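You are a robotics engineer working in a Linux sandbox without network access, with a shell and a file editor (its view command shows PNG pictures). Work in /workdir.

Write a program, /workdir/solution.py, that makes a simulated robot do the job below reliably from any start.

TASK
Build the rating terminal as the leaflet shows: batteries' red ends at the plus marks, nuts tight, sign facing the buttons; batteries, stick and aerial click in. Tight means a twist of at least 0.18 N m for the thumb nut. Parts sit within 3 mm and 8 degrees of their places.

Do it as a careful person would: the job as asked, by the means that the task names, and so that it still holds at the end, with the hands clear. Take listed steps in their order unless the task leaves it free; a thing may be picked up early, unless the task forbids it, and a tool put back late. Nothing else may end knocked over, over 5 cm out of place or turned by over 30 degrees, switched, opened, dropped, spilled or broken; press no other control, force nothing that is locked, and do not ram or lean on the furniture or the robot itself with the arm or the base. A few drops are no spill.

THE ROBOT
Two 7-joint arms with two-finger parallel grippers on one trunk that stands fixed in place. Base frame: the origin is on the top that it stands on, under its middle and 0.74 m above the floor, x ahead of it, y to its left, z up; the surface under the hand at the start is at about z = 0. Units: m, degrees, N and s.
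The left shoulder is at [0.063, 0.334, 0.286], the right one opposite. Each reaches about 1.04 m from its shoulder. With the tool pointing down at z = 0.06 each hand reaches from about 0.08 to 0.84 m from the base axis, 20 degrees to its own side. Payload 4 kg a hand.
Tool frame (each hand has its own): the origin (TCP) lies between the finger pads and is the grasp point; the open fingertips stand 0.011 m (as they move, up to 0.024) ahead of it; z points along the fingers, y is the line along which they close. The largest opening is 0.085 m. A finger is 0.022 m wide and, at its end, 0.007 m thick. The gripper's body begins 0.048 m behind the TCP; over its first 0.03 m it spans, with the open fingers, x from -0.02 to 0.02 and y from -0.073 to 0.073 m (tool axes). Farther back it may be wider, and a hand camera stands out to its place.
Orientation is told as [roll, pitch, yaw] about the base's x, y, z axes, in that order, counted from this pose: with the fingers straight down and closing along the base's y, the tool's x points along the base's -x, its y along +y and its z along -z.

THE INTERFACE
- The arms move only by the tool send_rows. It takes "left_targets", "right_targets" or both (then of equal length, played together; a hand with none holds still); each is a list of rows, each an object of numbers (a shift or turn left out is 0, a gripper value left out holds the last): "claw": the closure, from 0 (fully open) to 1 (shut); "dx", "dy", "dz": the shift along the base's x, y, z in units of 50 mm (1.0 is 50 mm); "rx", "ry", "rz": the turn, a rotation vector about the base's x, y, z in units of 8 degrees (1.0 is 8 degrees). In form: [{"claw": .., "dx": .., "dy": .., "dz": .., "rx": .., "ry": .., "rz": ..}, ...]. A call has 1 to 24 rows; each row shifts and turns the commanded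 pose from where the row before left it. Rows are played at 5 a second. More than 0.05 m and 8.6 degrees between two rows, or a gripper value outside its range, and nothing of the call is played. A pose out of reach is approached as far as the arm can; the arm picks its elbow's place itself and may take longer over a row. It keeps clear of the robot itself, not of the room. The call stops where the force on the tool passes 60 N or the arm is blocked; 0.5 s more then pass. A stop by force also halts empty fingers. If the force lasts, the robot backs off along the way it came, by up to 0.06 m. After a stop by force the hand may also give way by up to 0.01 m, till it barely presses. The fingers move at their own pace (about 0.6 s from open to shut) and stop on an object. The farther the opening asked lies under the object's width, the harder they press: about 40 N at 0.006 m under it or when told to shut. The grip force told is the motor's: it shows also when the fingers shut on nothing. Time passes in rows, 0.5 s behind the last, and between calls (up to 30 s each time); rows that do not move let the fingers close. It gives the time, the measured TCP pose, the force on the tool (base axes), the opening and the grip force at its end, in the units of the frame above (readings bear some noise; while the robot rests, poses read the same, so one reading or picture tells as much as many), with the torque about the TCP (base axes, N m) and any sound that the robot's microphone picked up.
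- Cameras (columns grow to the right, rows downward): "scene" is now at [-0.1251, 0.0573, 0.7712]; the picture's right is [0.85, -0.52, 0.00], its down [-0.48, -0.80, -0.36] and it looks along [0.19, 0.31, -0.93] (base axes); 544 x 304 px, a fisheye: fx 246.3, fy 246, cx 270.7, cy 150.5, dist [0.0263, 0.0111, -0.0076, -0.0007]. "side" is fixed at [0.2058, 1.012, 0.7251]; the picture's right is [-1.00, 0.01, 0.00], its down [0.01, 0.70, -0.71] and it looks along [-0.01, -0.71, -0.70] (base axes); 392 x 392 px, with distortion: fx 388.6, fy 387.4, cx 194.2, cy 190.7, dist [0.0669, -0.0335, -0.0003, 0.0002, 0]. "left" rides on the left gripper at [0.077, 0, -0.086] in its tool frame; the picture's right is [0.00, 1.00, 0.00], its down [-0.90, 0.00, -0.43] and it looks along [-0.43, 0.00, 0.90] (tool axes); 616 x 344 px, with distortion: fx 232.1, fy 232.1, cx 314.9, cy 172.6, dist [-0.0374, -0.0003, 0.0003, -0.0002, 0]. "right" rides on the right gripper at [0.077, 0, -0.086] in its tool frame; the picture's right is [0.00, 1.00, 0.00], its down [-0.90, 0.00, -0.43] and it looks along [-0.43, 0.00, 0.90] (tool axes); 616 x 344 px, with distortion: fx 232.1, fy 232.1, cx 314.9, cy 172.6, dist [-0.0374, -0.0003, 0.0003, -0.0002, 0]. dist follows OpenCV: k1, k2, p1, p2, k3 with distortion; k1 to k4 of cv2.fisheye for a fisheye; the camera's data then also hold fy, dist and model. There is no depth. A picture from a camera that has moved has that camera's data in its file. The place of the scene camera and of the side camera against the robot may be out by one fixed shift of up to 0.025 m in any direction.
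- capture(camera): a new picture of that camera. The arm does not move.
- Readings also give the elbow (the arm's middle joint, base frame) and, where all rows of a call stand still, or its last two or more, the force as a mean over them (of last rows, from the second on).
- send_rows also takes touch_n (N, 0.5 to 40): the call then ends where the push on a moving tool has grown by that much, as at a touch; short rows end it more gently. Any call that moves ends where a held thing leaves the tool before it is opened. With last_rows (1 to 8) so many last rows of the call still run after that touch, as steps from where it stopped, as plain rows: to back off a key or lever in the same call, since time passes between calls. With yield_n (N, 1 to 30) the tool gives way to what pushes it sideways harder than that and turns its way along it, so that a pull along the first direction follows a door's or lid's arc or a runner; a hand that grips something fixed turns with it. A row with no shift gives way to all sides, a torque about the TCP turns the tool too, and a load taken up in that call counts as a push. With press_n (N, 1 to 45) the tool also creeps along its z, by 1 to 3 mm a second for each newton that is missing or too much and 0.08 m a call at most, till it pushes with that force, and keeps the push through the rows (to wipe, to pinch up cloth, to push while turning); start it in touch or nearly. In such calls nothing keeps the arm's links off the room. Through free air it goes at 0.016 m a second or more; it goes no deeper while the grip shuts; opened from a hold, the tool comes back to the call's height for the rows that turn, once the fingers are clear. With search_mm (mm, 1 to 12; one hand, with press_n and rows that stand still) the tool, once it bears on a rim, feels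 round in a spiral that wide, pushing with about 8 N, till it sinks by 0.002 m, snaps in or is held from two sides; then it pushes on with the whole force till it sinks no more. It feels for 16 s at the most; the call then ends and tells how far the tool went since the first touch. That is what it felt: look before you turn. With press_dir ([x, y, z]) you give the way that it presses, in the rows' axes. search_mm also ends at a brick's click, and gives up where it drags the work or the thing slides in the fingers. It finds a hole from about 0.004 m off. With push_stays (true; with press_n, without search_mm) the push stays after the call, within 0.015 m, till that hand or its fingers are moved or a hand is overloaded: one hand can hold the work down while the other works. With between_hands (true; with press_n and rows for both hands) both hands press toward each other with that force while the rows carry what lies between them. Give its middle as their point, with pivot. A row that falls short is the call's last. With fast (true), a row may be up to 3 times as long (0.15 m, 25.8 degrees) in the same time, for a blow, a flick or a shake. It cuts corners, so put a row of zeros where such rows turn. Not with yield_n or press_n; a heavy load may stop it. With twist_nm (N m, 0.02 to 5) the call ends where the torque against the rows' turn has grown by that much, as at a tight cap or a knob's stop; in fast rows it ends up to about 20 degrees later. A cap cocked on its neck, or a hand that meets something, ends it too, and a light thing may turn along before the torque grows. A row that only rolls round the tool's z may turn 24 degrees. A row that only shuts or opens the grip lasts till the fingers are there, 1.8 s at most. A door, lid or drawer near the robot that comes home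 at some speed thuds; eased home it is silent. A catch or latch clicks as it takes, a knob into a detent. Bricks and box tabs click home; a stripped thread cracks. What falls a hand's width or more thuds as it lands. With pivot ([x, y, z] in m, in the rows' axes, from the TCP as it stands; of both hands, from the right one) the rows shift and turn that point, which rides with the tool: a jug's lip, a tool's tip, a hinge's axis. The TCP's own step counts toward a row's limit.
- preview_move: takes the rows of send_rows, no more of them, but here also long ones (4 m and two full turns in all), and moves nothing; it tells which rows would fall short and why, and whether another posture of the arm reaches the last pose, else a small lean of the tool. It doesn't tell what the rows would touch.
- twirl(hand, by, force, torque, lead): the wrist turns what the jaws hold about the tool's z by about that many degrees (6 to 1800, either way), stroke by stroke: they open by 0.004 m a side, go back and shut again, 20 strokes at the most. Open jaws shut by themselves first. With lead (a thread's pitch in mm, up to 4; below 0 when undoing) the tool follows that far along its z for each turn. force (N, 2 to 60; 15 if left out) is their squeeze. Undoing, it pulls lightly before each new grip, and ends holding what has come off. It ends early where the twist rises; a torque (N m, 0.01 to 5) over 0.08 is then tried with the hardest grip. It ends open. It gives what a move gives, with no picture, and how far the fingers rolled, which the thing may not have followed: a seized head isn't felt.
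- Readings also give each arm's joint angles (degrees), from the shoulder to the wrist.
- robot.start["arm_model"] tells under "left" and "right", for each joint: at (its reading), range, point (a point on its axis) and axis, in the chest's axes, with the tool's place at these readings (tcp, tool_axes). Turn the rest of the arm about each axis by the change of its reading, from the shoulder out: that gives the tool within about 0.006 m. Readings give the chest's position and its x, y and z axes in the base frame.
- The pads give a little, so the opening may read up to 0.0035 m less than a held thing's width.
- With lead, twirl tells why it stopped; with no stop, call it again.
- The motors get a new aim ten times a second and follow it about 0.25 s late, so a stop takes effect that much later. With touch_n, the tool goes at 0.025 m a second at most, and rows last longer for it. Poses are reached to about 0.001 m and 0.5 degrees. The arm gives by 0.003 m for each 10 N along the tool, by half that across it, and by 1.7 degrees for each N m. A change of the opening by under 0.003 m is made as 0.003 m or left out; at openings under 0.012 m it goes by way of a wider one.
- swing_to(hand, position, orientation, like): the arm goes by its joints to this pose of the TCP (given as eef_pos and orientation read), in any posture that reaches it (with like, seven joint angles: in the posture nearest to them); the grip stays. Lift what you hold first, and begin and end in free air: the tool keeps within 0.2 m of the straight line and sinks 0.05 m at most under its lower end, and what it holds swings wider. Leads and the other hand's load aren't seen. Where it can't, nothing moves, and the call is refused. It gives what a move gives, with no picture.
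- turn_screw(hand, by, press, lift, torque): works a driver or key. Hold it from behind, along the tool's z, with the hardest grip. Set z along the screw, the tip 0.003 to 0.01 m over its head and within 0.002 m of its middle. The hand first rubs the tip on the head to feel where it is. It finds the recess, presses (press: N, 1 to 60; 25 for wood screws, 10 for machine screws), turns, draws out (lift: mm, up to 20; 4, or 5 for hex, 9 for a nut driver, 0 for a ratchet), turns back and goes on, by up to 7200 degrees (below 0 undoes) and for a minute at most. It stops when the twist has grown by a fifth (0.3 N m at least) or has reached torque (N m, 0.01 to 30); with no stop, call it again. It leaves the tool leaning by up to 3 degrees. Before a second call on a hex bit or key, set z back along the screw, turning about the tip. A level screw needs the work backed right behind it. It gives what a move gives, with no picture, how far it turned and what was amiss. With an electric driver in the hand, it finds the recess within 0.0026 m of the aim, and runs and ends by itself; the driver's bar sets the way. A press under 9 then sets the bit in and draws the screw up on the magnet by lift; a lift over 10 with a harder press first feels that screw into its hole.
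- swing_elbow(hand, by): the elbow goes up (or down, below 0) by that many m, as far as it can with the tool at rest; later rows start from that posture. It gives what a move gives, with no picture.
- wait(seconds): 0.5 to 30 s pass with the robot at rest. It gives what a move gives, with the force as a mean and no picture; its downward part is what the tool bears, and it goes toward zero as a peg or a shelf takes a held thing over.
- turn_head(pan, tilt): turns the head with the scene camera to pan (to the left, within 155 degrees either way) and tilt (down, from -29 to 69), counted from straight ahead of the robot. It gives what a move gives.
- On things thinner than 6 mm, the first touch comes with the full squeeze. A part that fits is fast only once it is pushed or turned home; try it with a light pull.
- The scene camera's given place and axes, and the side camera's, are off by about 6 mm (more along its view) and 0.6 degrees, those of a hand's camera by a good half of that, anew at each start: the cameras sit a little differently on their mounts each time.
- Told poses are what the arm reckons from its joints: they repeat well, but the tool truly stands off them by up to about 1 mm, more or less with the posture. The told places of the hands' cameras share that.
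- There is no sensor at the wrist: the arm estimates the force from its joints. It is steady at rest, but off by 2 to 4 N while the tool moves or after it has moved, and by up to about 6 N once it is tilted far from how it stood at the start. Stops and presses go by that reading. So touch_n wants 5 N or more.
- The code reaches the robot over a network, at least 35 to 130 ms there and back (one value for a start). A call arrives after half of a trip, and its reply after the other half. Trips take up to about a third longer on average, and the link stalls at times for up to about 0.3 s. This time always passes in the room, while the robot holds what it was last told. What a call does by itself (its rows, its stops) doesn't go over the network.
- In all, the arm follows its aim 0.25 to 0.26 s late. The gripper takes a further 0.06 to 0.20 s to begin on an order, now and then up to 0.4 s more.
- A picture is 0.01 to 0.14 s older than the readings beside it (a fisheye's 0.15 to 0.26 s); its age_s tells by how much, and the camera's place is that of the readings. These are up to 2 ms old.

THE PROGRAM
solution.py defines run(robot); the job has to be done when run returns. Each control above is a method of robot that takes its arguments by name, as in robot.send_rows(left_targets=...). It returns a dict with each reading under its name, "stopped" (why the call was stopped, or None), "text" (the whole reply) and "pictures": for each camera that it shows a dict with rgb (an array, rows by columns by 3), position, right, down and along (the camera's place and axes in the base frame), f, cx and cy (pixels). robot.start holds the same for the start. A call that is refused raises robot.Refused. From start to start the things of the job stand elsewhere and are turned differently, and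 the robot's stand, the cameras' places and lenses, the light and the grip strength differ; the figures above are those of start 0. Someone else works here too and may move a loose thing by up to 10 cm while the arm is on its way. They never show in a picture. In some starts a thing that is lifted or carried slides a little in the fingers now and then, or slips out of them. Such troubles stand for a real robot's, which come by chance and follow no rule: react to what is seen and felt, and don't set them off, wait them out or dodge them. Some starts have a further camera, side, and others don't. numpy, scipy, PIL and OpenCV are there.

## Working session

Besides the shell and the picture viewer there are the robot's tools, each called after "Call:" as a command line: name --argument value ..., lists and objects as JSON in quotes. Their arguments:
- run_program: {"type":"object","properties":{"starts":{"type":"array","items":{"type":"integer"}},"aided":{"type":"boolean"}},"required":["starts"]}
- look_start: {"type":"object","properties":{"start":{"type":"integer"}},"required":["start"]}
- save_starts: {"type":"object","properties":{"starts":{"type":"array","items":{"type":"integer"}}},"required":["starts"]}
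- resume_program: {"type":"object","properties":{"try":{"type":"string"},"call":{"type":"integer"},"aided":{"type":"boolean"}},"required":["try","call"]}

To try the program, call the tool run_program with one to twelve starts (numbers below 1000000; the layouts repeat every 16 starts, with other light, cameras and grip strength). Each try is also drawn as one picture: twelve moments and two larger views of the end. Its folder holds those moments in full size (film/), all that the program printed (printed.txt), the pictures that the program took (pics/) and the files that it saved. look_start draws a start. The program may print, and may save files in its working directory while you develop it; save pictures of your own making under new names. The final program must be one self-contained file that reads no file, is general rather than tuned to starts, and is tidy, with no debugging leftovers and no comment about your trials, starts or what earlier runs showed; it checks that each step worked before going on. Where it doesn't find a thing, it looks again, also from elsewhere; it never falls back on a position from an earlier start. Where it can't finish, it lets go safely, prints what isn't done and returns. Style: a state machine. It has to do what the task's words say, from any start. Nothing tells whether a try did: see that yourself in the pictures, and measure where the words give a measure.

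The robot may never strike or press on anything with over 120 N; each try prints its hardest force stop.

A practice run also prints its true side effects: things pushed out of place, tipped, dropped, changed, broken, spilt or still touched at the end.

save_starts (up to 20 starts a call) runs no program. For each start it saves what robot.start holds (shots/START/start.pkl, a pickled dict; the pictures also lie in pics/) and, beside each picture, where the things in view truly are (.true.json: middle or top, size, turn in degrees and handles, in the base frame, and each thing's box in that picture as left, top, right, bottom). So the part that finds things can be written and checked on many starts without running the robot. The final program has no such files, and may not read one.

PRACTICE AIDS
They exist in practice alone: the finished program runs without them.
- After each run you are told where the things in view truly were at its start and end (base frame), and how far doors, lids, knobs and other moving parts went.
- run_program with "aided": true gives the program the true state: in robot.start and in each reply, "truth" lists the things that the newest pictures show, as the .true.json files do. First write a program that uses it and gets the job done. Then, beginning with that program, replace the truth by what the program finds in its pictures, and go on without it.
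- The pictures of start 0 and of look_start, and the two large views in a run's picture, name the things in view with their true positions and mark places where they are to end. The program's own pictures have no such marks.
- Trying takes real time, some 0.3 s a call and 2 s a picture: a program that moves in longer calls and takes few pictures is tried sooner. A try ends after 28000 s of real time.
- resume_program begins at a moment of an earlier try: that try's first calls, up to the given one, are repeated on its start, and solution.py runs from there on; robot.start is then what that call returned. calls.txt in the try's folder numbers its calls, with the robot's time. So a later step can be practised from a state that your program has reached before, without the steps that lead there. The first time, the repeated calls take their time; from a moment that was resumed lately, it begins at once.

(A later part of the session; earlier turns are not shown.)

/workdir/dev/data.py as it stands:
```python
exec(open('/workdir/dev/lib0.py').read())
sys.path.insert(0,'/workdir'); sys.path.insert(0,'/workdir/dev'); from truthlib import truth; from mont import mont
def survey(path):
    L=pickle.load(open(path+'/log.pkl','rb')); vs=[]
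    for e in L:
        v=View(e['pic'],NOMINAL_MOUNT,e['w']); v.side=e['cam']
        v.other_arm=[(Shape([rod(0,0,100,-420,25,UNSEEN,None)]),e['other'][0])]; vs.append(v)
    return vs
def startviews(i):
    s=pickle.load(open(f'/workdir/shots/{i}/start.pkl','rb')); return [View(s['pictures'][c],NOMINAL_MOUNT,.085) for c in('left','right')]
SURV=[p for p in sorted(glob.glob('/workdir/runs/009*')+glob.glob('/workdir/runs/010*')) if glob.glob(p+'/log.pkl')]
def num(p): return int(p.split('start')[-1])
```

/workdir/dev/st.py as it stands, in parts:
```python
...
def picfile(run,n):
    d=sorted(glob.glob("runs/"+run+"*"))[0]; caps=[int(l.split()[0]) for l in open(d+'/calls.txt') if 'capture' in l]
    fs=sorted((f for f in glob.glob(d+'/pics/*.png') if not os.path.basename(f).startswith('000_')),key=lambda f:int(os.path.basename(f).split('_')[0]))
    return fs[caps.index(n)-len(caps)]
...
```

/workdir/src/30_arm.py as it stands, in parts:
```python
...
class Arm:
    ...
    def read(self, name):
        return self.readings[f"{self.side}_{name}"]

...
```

```bash
cd /workdir; cat src/25_finding.py; cat dev/st.py dev/pv.py; ls runs/037_start54 runs/037_start54/states | head -150
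```

```text
# --------------------------------------------------------------------------- finding things

CELL = 0.004
GRID = np.stack(np.meshgrid(np.arange(-0.06, 0.7, CELL), np.arange(-0.8, 1.12, CELL), [0.0], indexing="ij"), -1)[:, :, 0]


def lookup(image, pixels, outside):
    pixels = np.asarray(pixels, np.float32)
    return cv2.remap(image, pixels[..., 0], pixels[..., 1], cv2.INTER_LINEAR, borderValue=outside)


class Evidence:
    """What some views show beyond the bodies that are known already."""

    def __init__(self, views, known):
        self.views, self.known = views, known
        self.depths, self.expected, self.maps = [], [], {}
        for view in views:
            rows, columns = view.rgb.shape[:2]
            pixels = np.stack(np.meshgrid(np.arange(0.5, columns, 2), np.arange(0.5, rows, 2)), -1)
            bodies, rays = known + view.hiding, view.rays(pixels.reshape(-1, 2))
            depth, colour, owner = cast(bodies, view.eye, rays)
            height = np.where(owner < 0, 0, view.eye[2] + np.minimum(depth, 9) * rays[:, 2]).reshape(pixels.shape[:2])
            depth[np.isin(owner, unseen(bodies))] = 0
            depth = cv2.erode(depth.reshape(pixels.shape[:2]).astype(np.float32), np.ones((2, 2), np.uint8))
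            self.depths.append(cv2.resize(depth, (columns, rows), interpolation=cv2.INTER_NEAREST))
            self.expected.append(tones(colour.reshape(*pixels.shape[:2], 3).astype(np.float32)))
            self.expected[-1]["black"][np.hypot(*np.gradient(height)) > 0.3 * MM] = 1  # a side may be in deep shade

    def map(self, tone):
        """For each view: 1 where it has the tone unexpectedly, -1 where it lacks it, 0 where that tells nothing."""
        if tone not in self.maps:
            self.maps[tone] = []
            for view, expected in zip(self.views, self.expected):
                usual = cv2.resize(cv2.dilate(expected[tone], np.ones((3, 3), np.uint8)), view.rgb.shape[1::-1])
                printed = 0.7 * view.tones["white"] if tone in HUES else 0
                if tone == "blue":  # the sign's print blurs to all sorts of colours
                    printed = np.maximum(printed, 1.1 * cv2.dilate(view.tones[tone], np.ones((17, 17), np.uint8)) * view.tones["any"])
                self.maps[tone].append(np.minimum(2 * view.tones[tone] - 1 + printed, 1 - usual).astype(np.float32))
        return self.maps[tone]

    def ballots(self, points, tone):
        """For each view: whether it sees the points, and its vote (-1 to 1) for the tone there."""
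        for view, depth, image in zip(self.views, self.depths, self.map(tone)):
            pixels = view.project(points)
            seen = lookup(depth, pixels, 0) > 0.985 * lengths(points - view.eye) - 2 * MM
            yield seen, lookup(image, pixels, 0) * seen

    def votes(self, points, tone):
        """The sum of the views' votes for this tone at each point, and how many see the point."""
        seen, votes = zip(np.zeros((2, *points.shape[:-1])), *self.ballots(points, tone))
        return np.sum(votes, 0), np.sum(seen, 0)

    def plan(self, tone, z, where):
        """The votes for a tone over the table's grid at height z, within a mask."""
        rows, columns = (slice(hits.min(), hits.max() + 1) for hits in np.nonzero(where))
        total, count = self.votes(GRID[rows, columns] + z * EZ, tone)
        plan = np.zeros(where.shape, np.float32)
        plan[rows, columns] = total / (count + 0.5)
        return plan * where

    def backing(self, shape, poses):
        """For each pose of a small shape: how well (-1 to 1) the views show its paints, and by how many pixels."""
        total, whole = np.zeros((2, len(poses)))
        for tone, points, areas, shows in shape.tinted:
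            world = points @ poses[:, :3, :3].transpose(0, 2, 1) + poses[:, None, :3, 3]
            for view, (seen, votes) in zip(self.views, self.ballots(world, tone)):
                eyes = np.einsum("nij,ni->nj", poses[:, :3, :3], view.eye - poses[:, :3, 3])
                facing = np.maximum(eyes @ areas.T - (points * areas).sum(1), 0) * shows[(eyes @ BEARINGS.T).argmax(1)]
                pixels = facing * view.f[0] ** 2 / lengths(view.eye - world) ** 3
                total, whole = total + (pixels * votes).sum(1), whole + (pixels * seen).sum(1)
        return total / (whole + 20), total

    def cover(self, shape, T):
        """Like backing, for one pose but pixel by pixel."""
        total = whole = 0
        for index, view in enumerate(self.views):
            corners = view.project(carry(T, shape.corners))
            (u0, v0), (u1, v1) = np.clip([corners.min(0), corners.max(0) + 1], 0, view.rgb.shape[1::-1]).astype(int)
            u, v = (axis.ravel() for axis in np.meshgrid(np.arange(u0, u1), np.arange(v0, v1)))
            depth, colour, owner = cast([(shape, T)], view.eye, view.rays(np.c_[u, v]))
            seen = (owner == 0) & (self.depths[index][v, u] > 0.985 * depth - 2 * MM)
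            for tone, *_ in shape.tinted:
                painted = seen & (lengths(unit(colour) - unit(PAINTS[tone])) < 1e-3)
                total, whole = total + self.map(tone)[index][v, u] @ painted, whole + painted.sum()
        return total / (whole + 20), total

    def around(self, point, count=3):
        """The same, from the nearest views that have the point in plain sight."""
        sights = sorted((length(point - view.eye), index) for index, view in enumerate(self.views)
                        if lookup(self.depths[index], view.project(point[None, None]), 0) > 0 and view.inside(view.project(point), 12))
        part = copy.copy(self)
        part.views, part.depths, part.expected = ([items[index] for _, index in sights[:count]]
                                                  for items in (self.views, self.depths, self.expected))
        part.maps = {}
        return part


def table_ends(evidence):
    """How far along y the table's wood is seen to go, to the right and to the left."""
    total, count = evidence.votes(GRID[15:165:3], "any")
    bare = (total < 0).sum(0) > 0.15 * (count > 0).sum(0) + 1
    y = GRID[0, :, 1]
    return y[~bare & (y < -0.3)].max(initial=y[0]), y[~bare & (y > 0.65)].min(initial=y[-1])


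def rectangles(plan, size, count):
    """The likeliest level poses (x, y, yaw up to a half turn) of a rectangle of votes that has others around it."""
    reach = int(np.hypot(*size) / 2 / CELL) + 6
    offsets = np.stack(np.meshgrid(*[np.arange(-reach, reach + 1) * CELL] * 2, [0.0], indexing="ij"), -1)[:, :, 0]
    yaws, scores = np.arange(0, 180, 3.0), []
    for yaw in yaws:
        beyond = (np.abs(carry(turn(EZ, -yaw), offsets)[..., :2]) - np.divide(size, 2)).max(-1)
        inside, rim = ramp(-beyond, 0, CELL / 2), np.clip(-beyond / CELL, -1, 1) * (np.abs(beyond) < 4 * CELL)
        scores.append(cv2.filter2D(plan, -1, inside / inside.sum() / 2 + rim / np.abs(rim).sum(), borderType=cv2.BORDER_CONSTANT))
    scores = np.array(scores)
    for _ in range(count):
        k, i, j = np.unravel_index(scores.argmax(), scores.shape)
        if scores[k, i, j] > 0.35:
            yield level(*GRID[i, j], yaws[k])
        scores[np.abs(wrap(2 * (yaws - yaws[k]))) < 30, max(i - 5, 0):i + 6, max(j - 5, 0):j + 6] = 0


def find_leaflet(evidence, where):
    """The pose of the leaflet's stand, by the straight foot of its sheet."""
    plan = evidence.plan("any", 0, where & (GRID[..., 0] > 0.36))
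    plan = np.clip(2.5 * plan + 1.1, -1, 1) * (np.abs(plan) > 0.01)
    for spot in rectangles(plan, (0.43, 0.044), 1):
        return spot if spot[0, 1] > 0 else spot @ turn(EZ, 180)
    return None


def levels(bodies, spot):
    """The heights that something could rest on around a spot."""
    eye = np.r_[spot[:2], 1.0]
    points = np.concatenate([[spot], ring(spot, 0.012, 0.012)[0], ring(spot, 0.024, 0.024)[0]])
    rays = unit(points - eye)
    heights = np.round(1 + cast(bodies, eye, rays)[0] * rays[:, 2], 3)
    values, counts = np.unique(heights[heights < 0.06], return_counts=True)
    return values[np.argsort(-counts)[:2]] if len(values) else [0.0]


def resting(shape, attitude, spot, z):
    """The pose with this attitude that has the shape's brightest part over spot and its lowest point at z."""
    origin = np.r_[spot[:2], 0] - carry(attitude, shape.tinted[-1][1].mean(0))
    return moved(attitude, np.r_[origin[:2], z - carry(attitude, shape.corners)[:, 2].min()])


class Flat:
    """How a large flat thing is found: by its tone, at one of the heights, within a leeway.

    A thing whose pattern repeats along its length with some pitch is also tried one step to either side.
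    Small things that usually stand on it, given as contents with their poses, speak for a pose that has them in view.
    """

    def __init__(self, shape, tone, heights, leeway, pitch=0, contents=()):
        self.shape, self.tone, self.heights, self.leeway, self.contents = shape, tone, heights, leeway, contents
        self.steps = sorted({-pitch, 0, pitch})

    def refine(self, evidence, pose):
        views = evidence.around(carry(pose, self.shape.middle)).views or evidence.views[-2:]
        if any(view.mount is NOMINAL_MOUNT for view in views):  # the views do not agree while their camera's place is not known
            fits = [fit([view], self.shape, pose, evidence.known, slack((6, 6, 4), (0.5, 0.5, 3)), (12, 10, 8, 6, 5, 4, 3, 3, 2, 2, 1.5))
                    for view in views]
            fits = [(moved(T, (pose[2, 3] - T[2, 3]) * EZ), quality - 0.15) for T, quality in fits]
        else:
            fits = [fit(views, self.shape, pose @ shift(step, 0, 0), evidence.known, self.leeway, (8, 6, 5, 4, 3, 3, 2, 2, 1.5))
                    for step in self.steps]
        pose, quality = max(fits, key=lambda found: found[1])
        return pose, quality + sum(0.1 * max(evidence.backing(shape, [pose] @ home)[0][0], 0) for shape, home in self.contents)

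    def near(self, evidence, pose):
        """Its pose if it is about where it was, else None."""
        pose, quality = self.refine(evidence, pose)
        return pose if quality > 0.55 else None

    def find(self, evidence, where):
        """Its pose if it lies within the mask, else None."""
        best, pose = 0.4, None
        for spot in rectangles(evidence.plan(self.tone, self.heights[0] + 0.01, where), (self.shape.hi - self.shape.lo)[:2], 3):
            for z, flip in itertools.product(self.heights, (0, 180)):
                T, quality = self.refine(evidence, spot @ level(0, 0, z, flip))
                if quality > best:
                    best, pose = quality, T
            if best > 0.55:
                break
        return pose


Finding = collections.namedtuple("Finding", "score merit usual pose")


class Small:
    """How a small painted thing is found.

    rests are the ways it can lie: (axis, degrees about it, how usual that is, mm that it sinks into a hole).
    """

    def __init__(self, shape, rests):
        self.shape = shape
        self.ways = [(turn(EZ, yaw) @ turn(axis, degrees), usual, sum(sunk) * MM) for axis, degrees, usual, *sunk in rests
                     for yaw in ([0] if shape.round.all() and degrees % 180 == 0 else range(0, 360, 15))]

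    def traced(self, evidence, pose):
        """The pose shifted to where the views have its edges, and how well they match there."""
        shifts = np.array([(x, y, 0) for x in range(-6, 7) for y in range(-6, 7) if x * x + y * y < 40]) * 1.1 * MM
        matches = [Edges(view, self.shape, pose, evidence.known + view.hiding) for view in evidence.views]
        support = sum(edges.support(pose, shifts) for edges in matches) / (sum(edges.weights.sum() for edges in matches) + 10)
        return moved(pose, shifts[support.argmax()]), support.max()

    def guesses(self, evidence, spot):
        """The ways of lying near a spot that the views back best, by its paint or by its edges, and how usual they are."""
        ways = [(resting(self.shape, attitude, spot, z - sunk), usual) for z in levels(evidence.known, spot)
                for attitude, usual, sunk in self.ways if z >= sunk]
        poses, usual = (np.array(column) for column in zip(*ways))
        for step, share in ((6 * MM, 0.3), (4 * MM, 0.45), (2 * MM, 0.6)):
            tried = np.array([shift(x * step, y * step, 0) for x in (-1, 0, 1) for y in (-1, 0, 1)])[None] @ poses[:, None]
            scores = evidence.backing(self.shape, tried.reshape(-1, 4, 4))[1].reshape(len(poses), -1)
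            if scores.max() <= 0:
                return []
            keep = scores.max(1) > share * scores.max()
            poses, usual = tried[keep, scores.argmax(1)[keep]], usual[keep]
        painted = scores.max(1)[keep] * usual
        traced, supports = zip(*(self.traced(evidence, pose) for pose in poses))
        return ([(traced[k], usual[k]) for k in np.argsort(-usual * supports)[:8]]
                + [(poses[k], usual[k]) for k in {*np.argsort(-painted)[:3], np.lexsort((painted, usual))[-1]}])

    def credit(self, evidence, pose):
        """What else speaks for a pose, as a factor."""
        return 1

    def confirm(self, evidence, guesses):
        """The best of the guesses after refining them by their edges, and its merit (0 to 1)."""
        def judged(usual, T, quality):
            inner = carry(T, (self.shape.corners + self.shape.middle) / 2)
            if np.mean(np.min([shape.gap(carry(inverse(pose), inner)) for shape, pose in known], 0) < -1.5 * MM) > 0.35:
                return Finding(-np.inf, 0, usual, T)
            share, pixels = evidence.cover(self.shape, T)
            return Finding(usual * pixels * (0.5 + quality) * self.credit(evidence, T), (quality + share) / 2, usual, T)

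        views, known = evidence.views, evidence.known
        found = [judged(usual, *fit(views, self.shape, T, known, slack((4, 4, 0.8), (1.5, 1.5, 8)), (4, 3, 3, 2, 2, 1.5)))
                 for T, usual in guesses if views and evidence.backing(self.shape, T[None])[0][0] > -0.2]
        for _, _, usual, T in sorted(found, key=lambda finding: -finding.score)[:2]:
            found.append(judged(usual, *refit(views, self.shape, T, known, slack((2, 2, 0.5), (1, 1, 8)))))
            found.append(judged(0.88 * usual, *fit(views, self.shape, T, known, slack(4, 12), (5, 4, 4, 3, 3, 3, 2, 2, 1.5))))
        best = max(found, key=lambda finding: finding.score, default=Finding(0, 0, 0, None))
        return best.pose, best.merit

    def at(self, evidence, spot, *more):
        evidence = evidence.around(spot)
        return self.confirm(evidence, self.guesses(evidence, spot) + list(more))

    def near(self, evidence, pose):
        """Its pose if it is about where it was, else None."""
        pose, merit = self.at(evidence, carry(pose, self.shape.tinted[-1][1].mean(0)), (pose, 0.93))
        return pose if merit > 0.45 else None

    def find(self, evidence, where):
        """Its pose if it lies within the mask, else None."""
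        tone, points = self.shape.tinted[-1][:2]
        thinnest, middling, _ = np.sort(np.ptp(points, axis=0))
        size = int(np.clip(0.7 * min(middling, 3 * thinnest) / CELL, 2, 5))
        heights = (0.007, 0.02, 0.033, 0.046)
        plans = np.array([cv2.blur(plan - ~where, (size, size)) * (1 + cv2.GaussianBlur(plan.clip(0), (0, 0), 0.3 * middling / CELL))
                          for plan in (evidence.plan(tone, z, where) for z in heights)])
        pose, best = None, 0.35
        for _ in range(6):
            k, i, j = np.unravel_index(plans.argmax(), plans.shape)
            if plans[k, i, j] <= 0 or best > 0.6:
                break
            plans[:, max(i - 4, 0):i + 5, max(j - 4, 0):j + 5] = -1
            T, merit = self.at(evidence, GRID[i, j] + heights[k] * EZ)
            if merit > best:
                pose, best = T, merit
        return pose


class Marked(Small):
    """How a flat block is found: of the four poses that have the same outline, the one that has its marks where they show.

    marks(evidence, pose) tells how well they do so.
    """

    def __init__(self, shape, rests, marks):
        super().__init__(shape, rests)
        self.marks = marks

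    def look_alikes(self, pose):
        middle = frame(None, self.shape.solids[-1].middle)
        return [pose] + [pose @ middle @ turn(axis, 180) @ inverse(middle) for axis in (EZ, EY, EX)]

    def credit(self, evidence, pose):
        return 1 + 0.1 * max(self.marks(evidence, T) for T in self.look_alikes(pose))

    def levelled(self, pose):
        """The pose put exactly flat on the table, if it is nearly so."""
        up = max((side * pose[:3, k] for side in SIDES for k in range(3)), key=lambda axis: axis[2])
        if angle(up, EZ) > 4 or carry(pose, self.shape.corners)[:, 2].min() > 2 * MM:
            return pose
        attitude = from_twist(np.r_[0, 0, 0, np.cross(up, EZ)]) @ frame(pose[:3, :3])
        return resting(self.shape, attitude, carry(pose, self.shape.solids[-1].middle), 0)

    def righted(self, evidence, pose):
        poses = self.look_alikes(pose)
        return poses[np.argmax([self.marks(evidence, T) - 0.1 * rank - 0.2 * (T[2, 2] < pose[2, 2] - 1)
                                for rank, T in enumerate(poses)])]

    def confirm(self, evidence, guesses):
        pose, merit = super().confirm(evidence, guesses)
        return pose if pose is None else self.levelled(self.righted(evidence, pose)), merit

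    def near(self, evidence, pose):
        found = super().near(evidence, pose)
        return found if found is None else self.righted(evidence, min(self.look_alikes(found), key=lambda T: apart(T, pose)[1]))


def sign_print(evidence, T):
    """How well the views show the sign's yellow stars and its white words on the blue; 0 if none shows its face."""
    total = 0
    for heights, palest_blue, weight in ((range(58, 70, 2), -0.16, 1), (range(29, 48, 3), -0.36, 0.5)):
        points, votes = carry(T, np.array([[(x, -2.1, z) for x in range(-26, 27, 2)] for z in heights]) * MM), []
        for view, (seen, _) in zip(evidence.views, evidence.ballots(points, "blue")):
            if seen.mean() > 0.5 and seen.any(1).all() and unit(points.mean((0, 1)) - view.eye) @ T[:3, 1] > 0.25:
                red, _, blue = np.moveaxis(view.sample(view.project(points)), -1, 0)
                paleness = np.percentile(np.where(seen, (red - blue) / (blue + 10), -1), 80, axis=1).max()
                votes.append(np.clip(5 * (paleness - palest_blue), -1, 1))
        total += weight * sum(votes) / (len(votes) + 0.1)
    return total


def stick_plug(evidence, T):
    """How well the views show the plug of a stick that lies on the bare table; 0 where they cannot tell."""
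    total, count = evidence.votes(carry(T, np.array([[(x, 0, z) for x in (-3, 0, 3) for z in (2, 3.5, 5)]]) * MM), "any")
    return total.sum() / (count.sum() + 3) * (abs(T[2, 2]) < 0.7)
# load a saved state offline:  job=load('runs/012_start0', 74)
import glob,sys,os
_cwd=os.getcwd(); os.makedirs('/tmp/st',exist_ok=True); os.chdir('/tmp/st'); __name__='dev'
for f in sorted(glob.glob('/workdir/src/*.py'))+['/workdir/dev/harness.py']: exec(compile(open(f).read(),f,'exec'))
os.chdir('/workdir'); sys.path.insert(0,'dev'); from mont import mont
import json
fit=_fit
def load(run,n,name=''):
    job=_load(sorted(glob.glob(f'{sorted(glob.glob("runs/"+run+"*"))[0]}/states/{n:04d}_{name}*'))[-1],None)[0]
    for a,b in zip(job.things[2:],parts_list(job.case)): a.kind,a.finder,a.shape,a.home=b.kind,b.finder,b.shape,b.home; a.seat[:3,3]=b.seat[:3,3]
    return job
def picfile(run,n):
    d=sorted(glob.glob("runs/"+run+"*"))[0]; caps=[int(l.split()[0]) for l in open(d+'/calls.txt') if 'capture' in l]
    fs=sorted((f for f in glob.glob(d+'/pics/*.png') if not os.path.basename(f).startswith('000_')),key=lambda f:int(os.path.basename(f).split('_')[0]))
    return fs[caps.index(n)-len(caps)]
def pic(run,n,job,w=None):
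    f=picfile(run,n); p=json.load(open(f[:-3]+'json')); p['rgb']=cv2.imread(f)[:,:,::-1].copy()
    a=job.left if 'left' in f else job.right; v=View(p,a.mount,a.width if w is None else w,a.offset); return v
def overlay(v,items,others=(),s=3,size=None,centre=None):
    im=cv2.resize(np.clip(v.rgb,0,255).astype(np.uint8)[:,:,::-1],None,fx=s,fy=s,interpolation=cv2.INTER_CUBIC).copy()
    for (sh,T),col in zip(items,[(255,0,255),(0,255,0),(255,255,0),(0,255,255)]*9):
        e=Edges(v,sh,T,[b for b in list(others)+list(items) if b[1] is not T]+v.hiding)
        for p in v.project(carry(T,e.points)): cv2.circle(im,tuple(np.round((p*s+(s-1)/2)*8).astype(int)),7,col,-1,cv2.LINE_AA,3)
    if size:
        c=v.project(carry(items[0][1],items[0][0].middle) if centre is None else centre)*s; im=cv2.getRectSubPix(im,(size*s,size*s),(float(round(c[0])),float(round(c[1]))))
    return im
def mload(i,pat='*choose*',k=0): return _load(sorted(glob.glob(f'/tmp/mock{i}/states/{pat}'))[k],None)[0]
def top(job,extra=(),s=700):
    im=np.full((int(.8*s),int(1.3*s),3),255,np.uint8); P=lambda p:np.round(np.c_[(0.85-p[:,1])*s,(0.7-p[:,0])*s]).astype(np.int32)
    for (sh,T),col in [(b,(0,0,0)) for b in job.bodies()+job.rest]+[(b,(0,0,255)) for b in extra]:
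        if sh is WALL: continue
        for so in (sh.solids if sh is TRUNK else [None]):
            cv2.polylines(im,[cv2.convexHull(P(carry(T,so.corners() if so else sh.corners)))],True,col,1,cv2.LINE_AA)
        if sh is CASE:
            for p in P(carry(T,[(-.113,.036,0),(.113,.036,0)])): cv2.circle(im,tuple(map(int,p)),4,col,-1)
    return im
def calviews(run,side):
    d=sorted(glob.glob("runs/"+run+"*"))[0]; S=sorted(glob.glob(d+'/states/*')); a=int(os.path.basename([s for s in S if 'calibrate' in s][-1])[:4]); b=int(os.path.basename([s for s in S if 'find_parts' in s][-1])[:4])
    job=load(run,a,'calibrate'); caps=[int(l.split()[0]) for l in open(d+'/calls.txt') if 'capture' in l and a<int(l.split()[0])<=b and side in picfile(run,int(l.split()[0]))]
    return job,[pic(run,n,job,w) for n,w in zip(caps,(.085,.03,.06,.015))]
def state(run,name,k=0): return load(run,int(os.path.basename(sorted(glob.glob(f'{sorted(glob.glob("runs/"+run+"*"))[0]}/states/*{name}*'))[k])[:4]),name)
exec(open('/workdir/dev/data.py').read().split('def truth')[0].split('\n',99)[0]) if 0 else None
def true_things(i):
    out=[]
    for f in sorted(glob.glob(f'/workdir/shots/{i%16}/pics/*true.json')):
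        j=json.load(open(f))
        for t in (j if isinstance(j,list) else j['things']):
            if not any(u['name']==t['name'] and u['centre']==t['centre'] for u in out): out.append(t)
    return out
def true_tray(i):
    t=[t for t in true_things(i) if 'sign' in t['name']][0]; return level(*t['centre'][:2],0,t['yaw'])@shift(0,-.085,0)
# pv.py run n [run n ...] : overlay of the part at the saved state with call number n
import sys; A=sys.argv[:]
exec(open('/workdir/dev/st.py').read())
ims=[]
for run,n in zip(A[1::2],A[2::2]):
    job=load(run,int(n)); t=job.part; P=t.pose
    if P is None: P=job.search(t,job.table)
    c=t.last_seen if P is None else carry(P,t.shape.middle)
    print(run,n,t.name,c*1e3,None if P is None else round(angle(P[:3,2],EZ)))
    for v in (job.views*2)[:2]:
        s=int(os.environ.get('S',70)); im=overlay(v,[(t.shape,P)] if P is not None else [],job.bodies(t),s=4,size=s,centre=c)
        ims.append(cv2.resize(im,(280,280),interpolation=cv2.INTER_AREA))
while len(ims)%4: ims.append(ims[0]*0)
cv2.imwrite('/tmp/a.png',np.vstack([np.hstack(ims[i:i+4]) for i in range(0,len(ims),4)]))
runs/037_start54:
calls.txt
elbow.txt
film
film.png
log.txt
pics
printed.txt
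solution.py
states

runs/037_start54/states:
0002_survey.pkl
0047_calibrate.pkl
0090_choose.pkl
0090_find_parts.pkl
0097_pick.pkl
0102_recover.pkl
0103_choose.pkl
0113_pick.pkl
0125_align.pkl
0131_insert.pkl
0135_release.pkl
0137_choose.pkl
0145_pick.pkl
0159_align.pkl
0165_insert.pkl
0170_release.pkl
0172_choose.pkl
0183_pick.pkl
0196_align.pkl
0202_insert.pkl
0207_release.pkl
0209_choose.pkl
0220_pick.pkl
0232_align.pkl
0238_insert.pkl
0239_release.pkl
0242_choose.pkl
0249_pick.pkl
0261_align.pkl
0267_insert.pkl
0268_release.pkl
0271_choose.pkl
0303_pick.pkl
0323_align.pkl
0329_insert.pkl
0330_release.pkl
0333_choose.pkl
0356_noway.pk
0356_recover.pkl
0359_choose.pkl
0369_pick.pkl
0383_align.pkl
0389_insert.pkl
0390_release.pkl
0393_choose.pkl
0400_pick.pkl
0412_align.pkl
0418_insert.pkl
0419_release.pkl
0422_choose.pkl
0429_pick.pkl
0441_align.pkl
0449_insert.pkl
0450_release.pkl
0453_choose.pkl
0453_inspect.pkl
0459_choose.pkl
0466_pick.pkl
0478_align.pkl
0484_insert.pkl
0485_release.pkl
0488_choose.pkl
0499_pick.pkl
0511_align.pkl
0517_insert.pkl
0520_tighten.pkl
0539_choose.pkl
0548_pick.pkl
0560_align.pkl
0566_insert.pkl
0567_tighten.pkl
0578_choose.pkl
0585_pick.pkl
0600_align.pkl
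0607_insert.pkl
0618_recover.pkl
0623_align.pkl
0629_insert.pkl
0639_release.pkl
0674_pick.pkl
0695_choose.pkl
0715_choose.pkl
0715_recover.pkl
0752_choose.pkl
0752_recover.pkl
0792_choose.pkl
0792_recover.pkl
0831_choose.pkl
0831_recover.pkl
0873_choose.pkl
0873_recover.pkl
0919_choose.pkl
0919_recover.pkl
0962_choose.pkl
0962_recover.pkl
1005_choose.pkl
1005_recover.pkl
1051_choose.pkl
1051_recover.pkl
1094_choose.pkl
1094_recover.pkl
1138_choose.pkl
1138_recover.pkl
1176_choose.pkl
1176_recover.pkl
1217_finish.pkl
```

```bash
cd /workdir; cat src/35_parts.py; grep -n -i "stick" src/15_models.py
```

```text
# --------------------------------------------------------------------------- the parts and how to hold them

HOVER = 0.055
ROUND = [turn(EZ, degrees) for degrees in range(0, 360, 15)]
PITCHES = (0, -15, 15, -30, 30, -45, 45)

Hold = collections.namedtuple("Hold", "tool width cost frail", defaults=[False])  # a frail hold is no good for pushing
Grasp = collections.namedtuple("Grasp", "tool spin opening cost")
Move = collections.namedtuple("Move", "arm hold pick place goal cost")


@dataclasses.dataclass
class Kind:
    """What is known of a sort of part."""

    finder: object
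    holds: list
    spins: list  # the turns that leave it as it was
    rests: list  # the attitudes in which it may be put down on the way
    depth: float  # how far it goes down from the rim of its seat
    entered: float = 3.5 * MM  # it has found its way in when it stands less than this above its seat
    clicks: bool = False
    screws: bool = False
    in_hand: bool = False  # its only hold is the one that it was measured to be in


def holds(point, width, depths, azimuths=(0,), side=0, pitches=PITCHES, cost=0.0):
    """Tool poses in a part's frame that grip it at point, coming from above or turned by `side` about the closing axis.

    The fingers' foremost corner passes the point by one of the depths, and sideways by 3 at least; sizes are in mm.
    """
    found = []
    for azimuth, pitch, (rank, depth) in itertools.product(azimuths, pitches, enumerate(depths)):
        lean = np.sign(pitch)
        corner = pointing(np.multiply(point, MM), azimuth, side) @ shift(-lean * max(3, 11 - 0.3 * abs(pitch)) * MM, 0, depth * MM)
        tool = corner @ turn(EY, pitch) @ shift(lean * 11 * MM, 0, -fingertip(width * MM))
        found.append(Hold(tool, width * MM, cost + 0.8 * rank + (pitch / 45) ** 2))
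    return found


def crosswise(heights, width, depth, azimuths=(0,)):
    """The holds that suit a part while it lies: square to its length at one of the heights, or aslant to stand it up."""
    return [hold._replace(frail=True) for (rank, z), side in itertools.product(enumerate(heights), SIDES)
            for hold in holds((0, 0, z), width, [depth], azimuths, 90 * side, (0, -45, 45), 2 + rank)]


def endwise(shape, depth, cost, spins=ROUND[:1], pitches=(0,)):
    """The holds that close on the two ends of a part, with the fingers in the middle or to one side."""
    return [hold._replace(tool=frame(None, shape.middle) @ spin @ turn(EX, 90) @ hold.tool)
            for spin, aside in itertools.product(spins, (0, -1, 1))
            for hold in holds((7 * aside, 0, 0), (shape.hi - shape.lo)[2] / MM, [depth], (0, 180), 0, pitches, cost + abs(aside))]


def all_ways(attitude):
    return [spin @ attitude for spin in ROUND[::2]]


def button_kind(paint):
    finder = Small(button_shape(paint), [(EX, 0, 1, 7), (EX, 0, 0.97), (EX, 14, 0.92), (EX, 27, 0.95), (EX, 101, 0.92), (EX, 180, 0.92)])
    grips = holds((0, 0, 19), 28, (7, 3)) + holds((0, 0, 8.5), 34.4, (6,), side=180, cost=1)
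    return Kind(finder, grips, ROUND, ROUND[:1] + all_ways(turn(EX, 101)), 7 * MM)


LAID, ON_EDGE = (all_ways(turn(axis, 90)) + all_ways(turn(axis, -90)) for axis in (EX, EY))
STICK_HOME, AERIAL_HOME, SIGN_HOME = shift(-0.09, 0.075, 0.004), shift(0.09, 0.075, 0.012), shift(0, 0.085, 0.012)
TRAY_FINDER = Flat(TRAY, "grey", [0], slack((6, 6, 0.3), (0.1, 0.1, 3)),
                   contents=[(STICK, STICK_HOME), (AERIAL, AERIAL_HOME), (SIGN, SIGN_HOME)])
CASE_FINDER = Flat(CASE, "grey", [0], slack((6, 6, 0.3), (0.1, 0.1, 3)))
BOARD_KIND = Kind(Flat(BOARD, "green", [0.014, 0], slack((6, 6, 2), (2, 1, 3)), BUTTON_PITCH * MM),
                  [hold for azimuth in range(0, 180, 30) for hold in holds((0, 0, 8), 17.8, [3.5], [azimuth], cost=abs(azimuth - 90) / 45)],
                  ROUND[::12], ROUND[:12:2], 9.6 * MM)
PLATE_KIND = Kind(Flat(PLATE, "white", [0.014, PLATE_SEAT * MM, 0], slack((6, 6, 2), (3, 3, 3))),
                  holds((0, BLOCK_Y, 13), 18, [6.5], (0, 180)), ROUND[:1], ROUND[::2], 18 * MM)
BATTERY_KIND = Kind(Small(BATTERY, [(EX, 90, 1), (EX, 73, 0.95), (EX, 107, 0.95), (EX, 0, 0.94), (EX, 180, 0.94)]),
                    holds((0, 0, 0), 14, (5.5, 3.5), side=90) + holds((0, 0, 0), 14, (5.5, 3.5), side=-90) + endwise(BATTERY, 5.5, 4),
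                    ROUND, LAID[:12], 7 * MM, 4.8 * MM, clicks=True)
NUT_KIND = Kind(Small(NUT, [(EX, 0, 1), (EX, 20, 0.94), (EX, 90, 0.95), (EX, 180, 0.92)]),
                holds((0, 0, 0), 25.6, (5, 2)) + crosswise([2.4], 25.6, 7) + endwise(NUT, 5, 2)
                + holds((0, 0, 2.4), 25.6, [2.5], side=180, cost=1),
                ROUND, ROUND[:1] + LAID[:12], 10 * MM, 8.1 * MM, screws=True)
STICK_KIND = Kind(Marked(STICK, [(EX, 0, 1, 8), (EX, 0, 0.95), (EX, 90, 0.94), (EY, 90, 0.94)], stick_plug),
                  holds((0, 0, 32), 8.6, (12, 7), (0, 180)) + holds((0, 0, 32), 17.4, (12, 3), (90, 270), cost=0.5)
                  + crosswise([29, 14, 38], 8.6, 6, (0, 180)) + crosswise([29, 14, 38], 17.4, 3, (90, 270))
                  + endwise(STICK, 3, 4, ROUND[::6]), ROUND[:1], ROUND[::2] + LAID + ON_EDGE, 7.2 * MM, 5.9 * MM, clicks=True)
AERIAL_KIND = Kind(Small(AERIAL, [(EX, 0, 1), (EX, 91, 0.95), (EX, 75, 0.9), (EX, 105, 0.9)]),
                   holds((0, 0, 21), 12.6, (9, 4.5)) + crosswise([22, 6, 38], 12.6, 5) + endwise(AERIAL, 4, 5),
                   ROUND, ROUND[:1] + LAID[:12], 7 * MM, 4.5 * MM, clicks=True)
SIGN_KIND = Kind(Marked(SIGN, [(EX, 0, 1, 15), (EX, 0, 0.92), (EY, 90, 0.92), (EX, 90, 0.94), (EX, 70, 0.9), (EX, 20, 0.9)], sign_print),
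                 holds((0, 0, 63), 4, [12], (0, 180)) + crosswise([38, 58, 18], 70, 1.6, (90, 270))
                 + endwise(SIGN, 1.6, 3, ROUND[::12], (0, 45))
                 + [hold for side, z in itertools.product(SIDES, (55, 20))
                    for hold in holds((side * 20, 0, z), 4, [12], (0, 180), -90 * side, (-45, 0, 45), 2)],
                 ROUND[:1], LAID + ON_EDGE, 14 * MM, 8 * MM)


class Thing:
    """Something on the table. A part also has its seat in the case's frame, and a guide to find the seat by."""

    def __init__(self, name, finder, kind=None, guide=None, seat=None, home=None):
        self.name, self.finder, self.shape = name, finder, finder.shape
        self.kind, self.guide, self.seat, self.home = kind, guide, seat, home
        self.pose = self.last_seen = None
        self.fitted, self.inspected, self.tries = False, False, 0

    @property
    def centre(self):
        return carry(self.pose, self.shape.middle)

    def lose(self):
        """Marks it as something that has to be looked for, around where it was."""
        self.last_seen, self.pose, self.fitted = self.centre, None, False


def part(name, kind, guide, x, y, z, attitude=np.eye(4), home=None):
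    return Thing(name, kind.finder, kind, guide, shift(x * MM, y * MM, z * MM) @ attitude, home)


def parts_list(case):
    """The parts in the leaflet's order."""
    board = part("switch board", BOARD_KIND, case, 0, BUTTON_Y, RAILS)
    plate = part("face plate", PLATE_KIND, case, 0, 0, PLATE_SEAT)
    top = PLATE_SEAT + PLATE_TOP
    return ([part("battery", BATTERY_KIND, case, x, BAY_Y, 19, turn(EY, 90)) for x in BAYS] + [board]
            + [part(f"{colour} button", button_kind(PAINTS[colour]), board, (k - 2) * BUTTON_PITCH, BUTTON_Y, RAILS + 5)
               for k, colour in enumerate(BUTTON_COLOURS)] + [plate]
            + [part("thumb nut", NUT_KIND, plate, side * STUD_X, STUD_Y, top + 7) for side in SIDES]
            + [part("memory stick", STICK_KIND, plate, -SOCKET_X, BLOCK_Y, top + 5.2, home=STICK_HOME),
               part("aerial", AERIAL_KIND, plate, SOCKET_X, BLOCK_Y, top + 4, home=AERIAL_HOME),
               part("sign", SIGN_KIND, plate, 0, BLOCK_Y, top + 2, home=SIGN_HOME)])


def backed(tool, height):
    """The tool's pose drawn up by height, along the faces of its pads."""
    return moved(tool, height * unit(EZ - tool[2, 1] * tool[:3, 1]))


class Grasps:
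    """The best grasp of a part at one pose, for each arm and hold. At its seat the hand should stand more upright."""

    def __init__(self, kind, pose, arms, bodies, whim, at_seat=False):
        self.kind, self.pose, self.bodies = kind, pose, bodies
        self.tools = pose @ np.array(kind.spins)[None] @ np.array([hold.tool for hold in kind.holds])[:, None]
        tools = self.tools.reshape(-1, 4, 4)
        lifted = tools + (shift(0, 0, HOVER) - np.eye(4))
        tilt, lean = np.degrees(np.arccos(np.clip(-tools[:, 2, 2], -1, 1))), np.degrees(np.arcsin(np.abs(tools[:, 2, 1]).clip(0, 1)))
        steepest = 7 if at_seat and kind.screws else 56
        awkward = np.where((tilt < steepest) & (lean < 16), (2.5 if at_seat else 1) * (tilt / 30) ** 2 + (lean / 8) ** 2, np.inf)
        awkward += np.repeat([15 * (hold.frail and at_seat and kind.clicks) for hold in kind.holds], len(kind.spins))
        self.least, self.settled = {}, {}
        for arm in arms:
            turned = (arm.postures(tools)[2] / 180) ** 2
            costs = awkward + 2 * arm.strain(tools) + arm.strain(lifted) + arm.crowded(tools) + 0.5 * turned
            costs += whim * np.random.random(len(tools))
            self.least[arm] = costs.reshape(self.tools.shape[:2])

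    def crowding(self, tool, width, opening):
        """What it costs that the hand comes near other things on its way down."""
        wide, shut = hand_balls(round(opening, 4)), hand_balls(round(width + 0.6 * MM, 4))
        itself = [(self.kind.finder.shape, self.pose)]
        if not self.kind.in_hand and clearance([backed(tool, h) for h in (0, 0.01, 0.025)], wide, itself, MM) < 0:
            return np.inf
        nearest = min(clearance([tool], balls, self.bodies, MM) for balls in (wide, shut))
        if nearest < -3 * MM:
            return np.inf
        room = clearance([backed(tool, h) for h in (0.004, 0.014, 0.03, HOVER)], wide, self.bodies, 5 * MM)
        return np.inf if room < -3 * MM else (4 + 3 * (0.5 - nearest / MM)) * (nearest < 0.5 * MM) + ((5 - room / MM) / 2.5) ** 2

    def best(self, arm, index):
        if (arm, index) not in self.settled:
            width, costs = self.kind.holds[index].width, self.least[arm][index]
            best = Grasp(None, None, None, np.inf)
            for k, (margin, extra) in itertools.product(np.argsort(costs), ((12 * MM, 0), (6 * MM, 0.7))):
                if costs[k] + extra < best.cost:
                    tool, opening = self.tools[index, k], min(width + margin, FULL_OPENING)
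                    cost = costs[k] + extra + self.crowding(tool, width, opening)
                    if cost < best.cost:
                        best = Grasp(tool, self.kind.spins[k], opening, cost)
            self.settled[arm, index] = best
        return self.settled[arm, index]


def best_move(source, target, limit=np.inf):
    """The cheapest way to take a part in one grip from the source (None: it is in the hand) to the target, or None."""
    ends = [target] + [source] * (source is not None)
    options = [(hold.cost + sum(end.least[arm][index].min() for end in ends), arm, index, hold)
               for arm in target.least for index, hold in enumerate(target.kind.holds)]
    move = None
    for bound, arm, index, hold in sorted(options, key=lambda option: option[0]):
        if bound >= limit:
            break
        grasps = [end.best(arm, index) for end in ends]
        cost = hold.cost + sum(grasp.cost for grasp in grasps)
        if cost < limit:
            move, limit = Move(arm, hold, grasps[-1], grasps[0], target.pose, cost), cost
    return move


def drags(start, bodies, suits):
    """Poses that suit the case and that it can be dragged to without nearing the bodies, the nearest first."""
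    def gaps(pose):
        return np.array([shape.gap(carry(inverse(T) @ pose, FOOTPRINT)).min() for shape, T in bodies])

    allowed, steps = np.minimum(0.015, gaps(start) - MM), np.arange(-12, 13) * 0.011
    for x, y, yaw in sorted(itertools.product(steps, steps, (0, -13, 13, -26, 26, -45, 45, -70, 70)),
                            key=lambda drag: (np.hypot(*drag[:2]) / 0.05) ** 3 + abs(drag[2] / 30) ** 3):
        goal = moved(start @ turn(EZ, yaw), (x, y, 0))
        if suits(goal) and all((gaps(pose) > allowed).all() for pose in between(start, goal, 0.01, 4)[::-1]):
            yield goal


def ways_out(shape, pose, arms, bodies, whim):
    """Ways to draw a part into the open, the best first: an arm, the pose of its shut fingers on the part's top, and a step."""
    def room(step):
        return sum(clearance([shift(*step * share)], halo, bodies, 5 * MM) for share in (0.5, 1)) + whim * np.random.random() * MM

    skin = shape.balls(6 * MM)
    skin[:, :3] = carry(pose, skin[:, :3])
    bottom, top = skin[:, 2].min(), np.r_[carry(pose, shape.middle)[:2], skin[:, 2].max() + fingertip(0)]
    halo = skin * (1, 1, 0, 0) + (0, 0, bottom + 0.025, 0.02)
    for step in sorted((far * compass(degrees) for far in (0.04, 0.07) for degrees in range(0, 360, 15)), key=room, reverse=True):
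        course = np.array([shift(*step * share) for share in np.linspace(0, 1, 8)])
        if clearance(course[1:], skin[skin[:, 2] > bottom + 3 * MM], bodies, 0) > -2 * MM:
            for lead, arm in itertools.product((0, 3 * MM, 6 * MM), arms):
                tools = np.array([pointing(top + lead * unit(step), yaw) for yaw in range(0, 360, 15)])
                costs = arm.strain(tools) + arm.strain(course[-1] @ shift(0, 0, HOVER) @ tools) + arm.crowded(tools)
                for k in np.argsort(costs)[:np.sum(costs < 3)]:
                    if clearance(course @ tools[k], hand_balls(0), bodies, MM) > 0:
                        yield arm, tools[k], step


def resting_places(shape, rests, bodies, table, near):
    """For each of a part's rests: poses on the bare table with room around them, some near a point and some between the arms."""
    plan = GRID[::3, ::3]
    eye = np.array([0.3, 0.1, 30.0])
    bare = (cast(bodies, eye, unit(plan.reshape(-1, 3) - eye))[2] < 0).reshape(plan.shape[:2]) & table[::3, ::3]
    room = cv2.distanceTransform(np.pad(bare & (plan[..., 0] > 0.05), 1).astype(np.uint8), cv2.DIST_L2, 5)[1:-1, 1:-1] * 3 * CELL
    for attitude in rests:
        outline = carry(attitude, shape.corners - shape.middle)
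        footprint = np.zeros((31, 31), np.uint8)
        cv2.fillConvexPoly(footprint, cv2.convexHull(np.round(outline[:, 1::-1] / (3 * CELL) + 15).astype(np.int32)), 1)
        margin = cv2.erode(room, footprint)
        for wish in (near, (0.33, 0.0), (0.3, 0.3)):
            merit = np.where(margin > 0.02, 3 * np.minimum(margin, 0.07) - lengths(plan[..., :2] - wish[:2]), -np.inf)
            if merit.max() > -np.inf:
                spot = plan[np.unravel_index(merit.argmax(), merit.shape)]
                yield moved(attitude, spot - carry(attitude, shape.middle) - outline[:, 2].min() * EZ)
70:STICK = Shape([box(0, 0, 12, 4.5, 0, 9, (165, 165, 170)), box(0, 0, 17.4, 8.6, 9, 41.7, PAINTS["purple"], "all")])
```

```bash
cd /workdir; cat > /tmp/v1.py <<'E'
exec(open('/workdir/dev/st.py').read())
run='037_start54'
d='runs/'+run
caps=[int(l.split()[0]) for l in open(d+'/calls.txt') if 'capture' in l]
print([c for c in caps if 580<c<720])
ims=[]
for n in [c for c in caps if 580<c<630]:
    im=cv2.imread(picfile(run,n)); im=cv2.resize(im[110:330,205:425],(330,330),interpolation=cv2.INTER_CUBIC); cv2.putText(im,str(n),(5,20),0,.7,(0,0,255),2); ims.append(im)
while len(ims)%4: ims.append(ims[0]*0)
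cv2.imwrite('/tmp/a.png',np.vstack([np.hstack(ims[i:i+4]) for i in range(0,len(ims),4)]))
E
python3 /tmp/v1.py
```

```text
[582, 585, 592, 595, 601, 604, 606, 621, 624, 627, 647, 653, 656, 668, 671, 674, 681, 684, 689, 703, 706, 709, 712, 715, 719]
```

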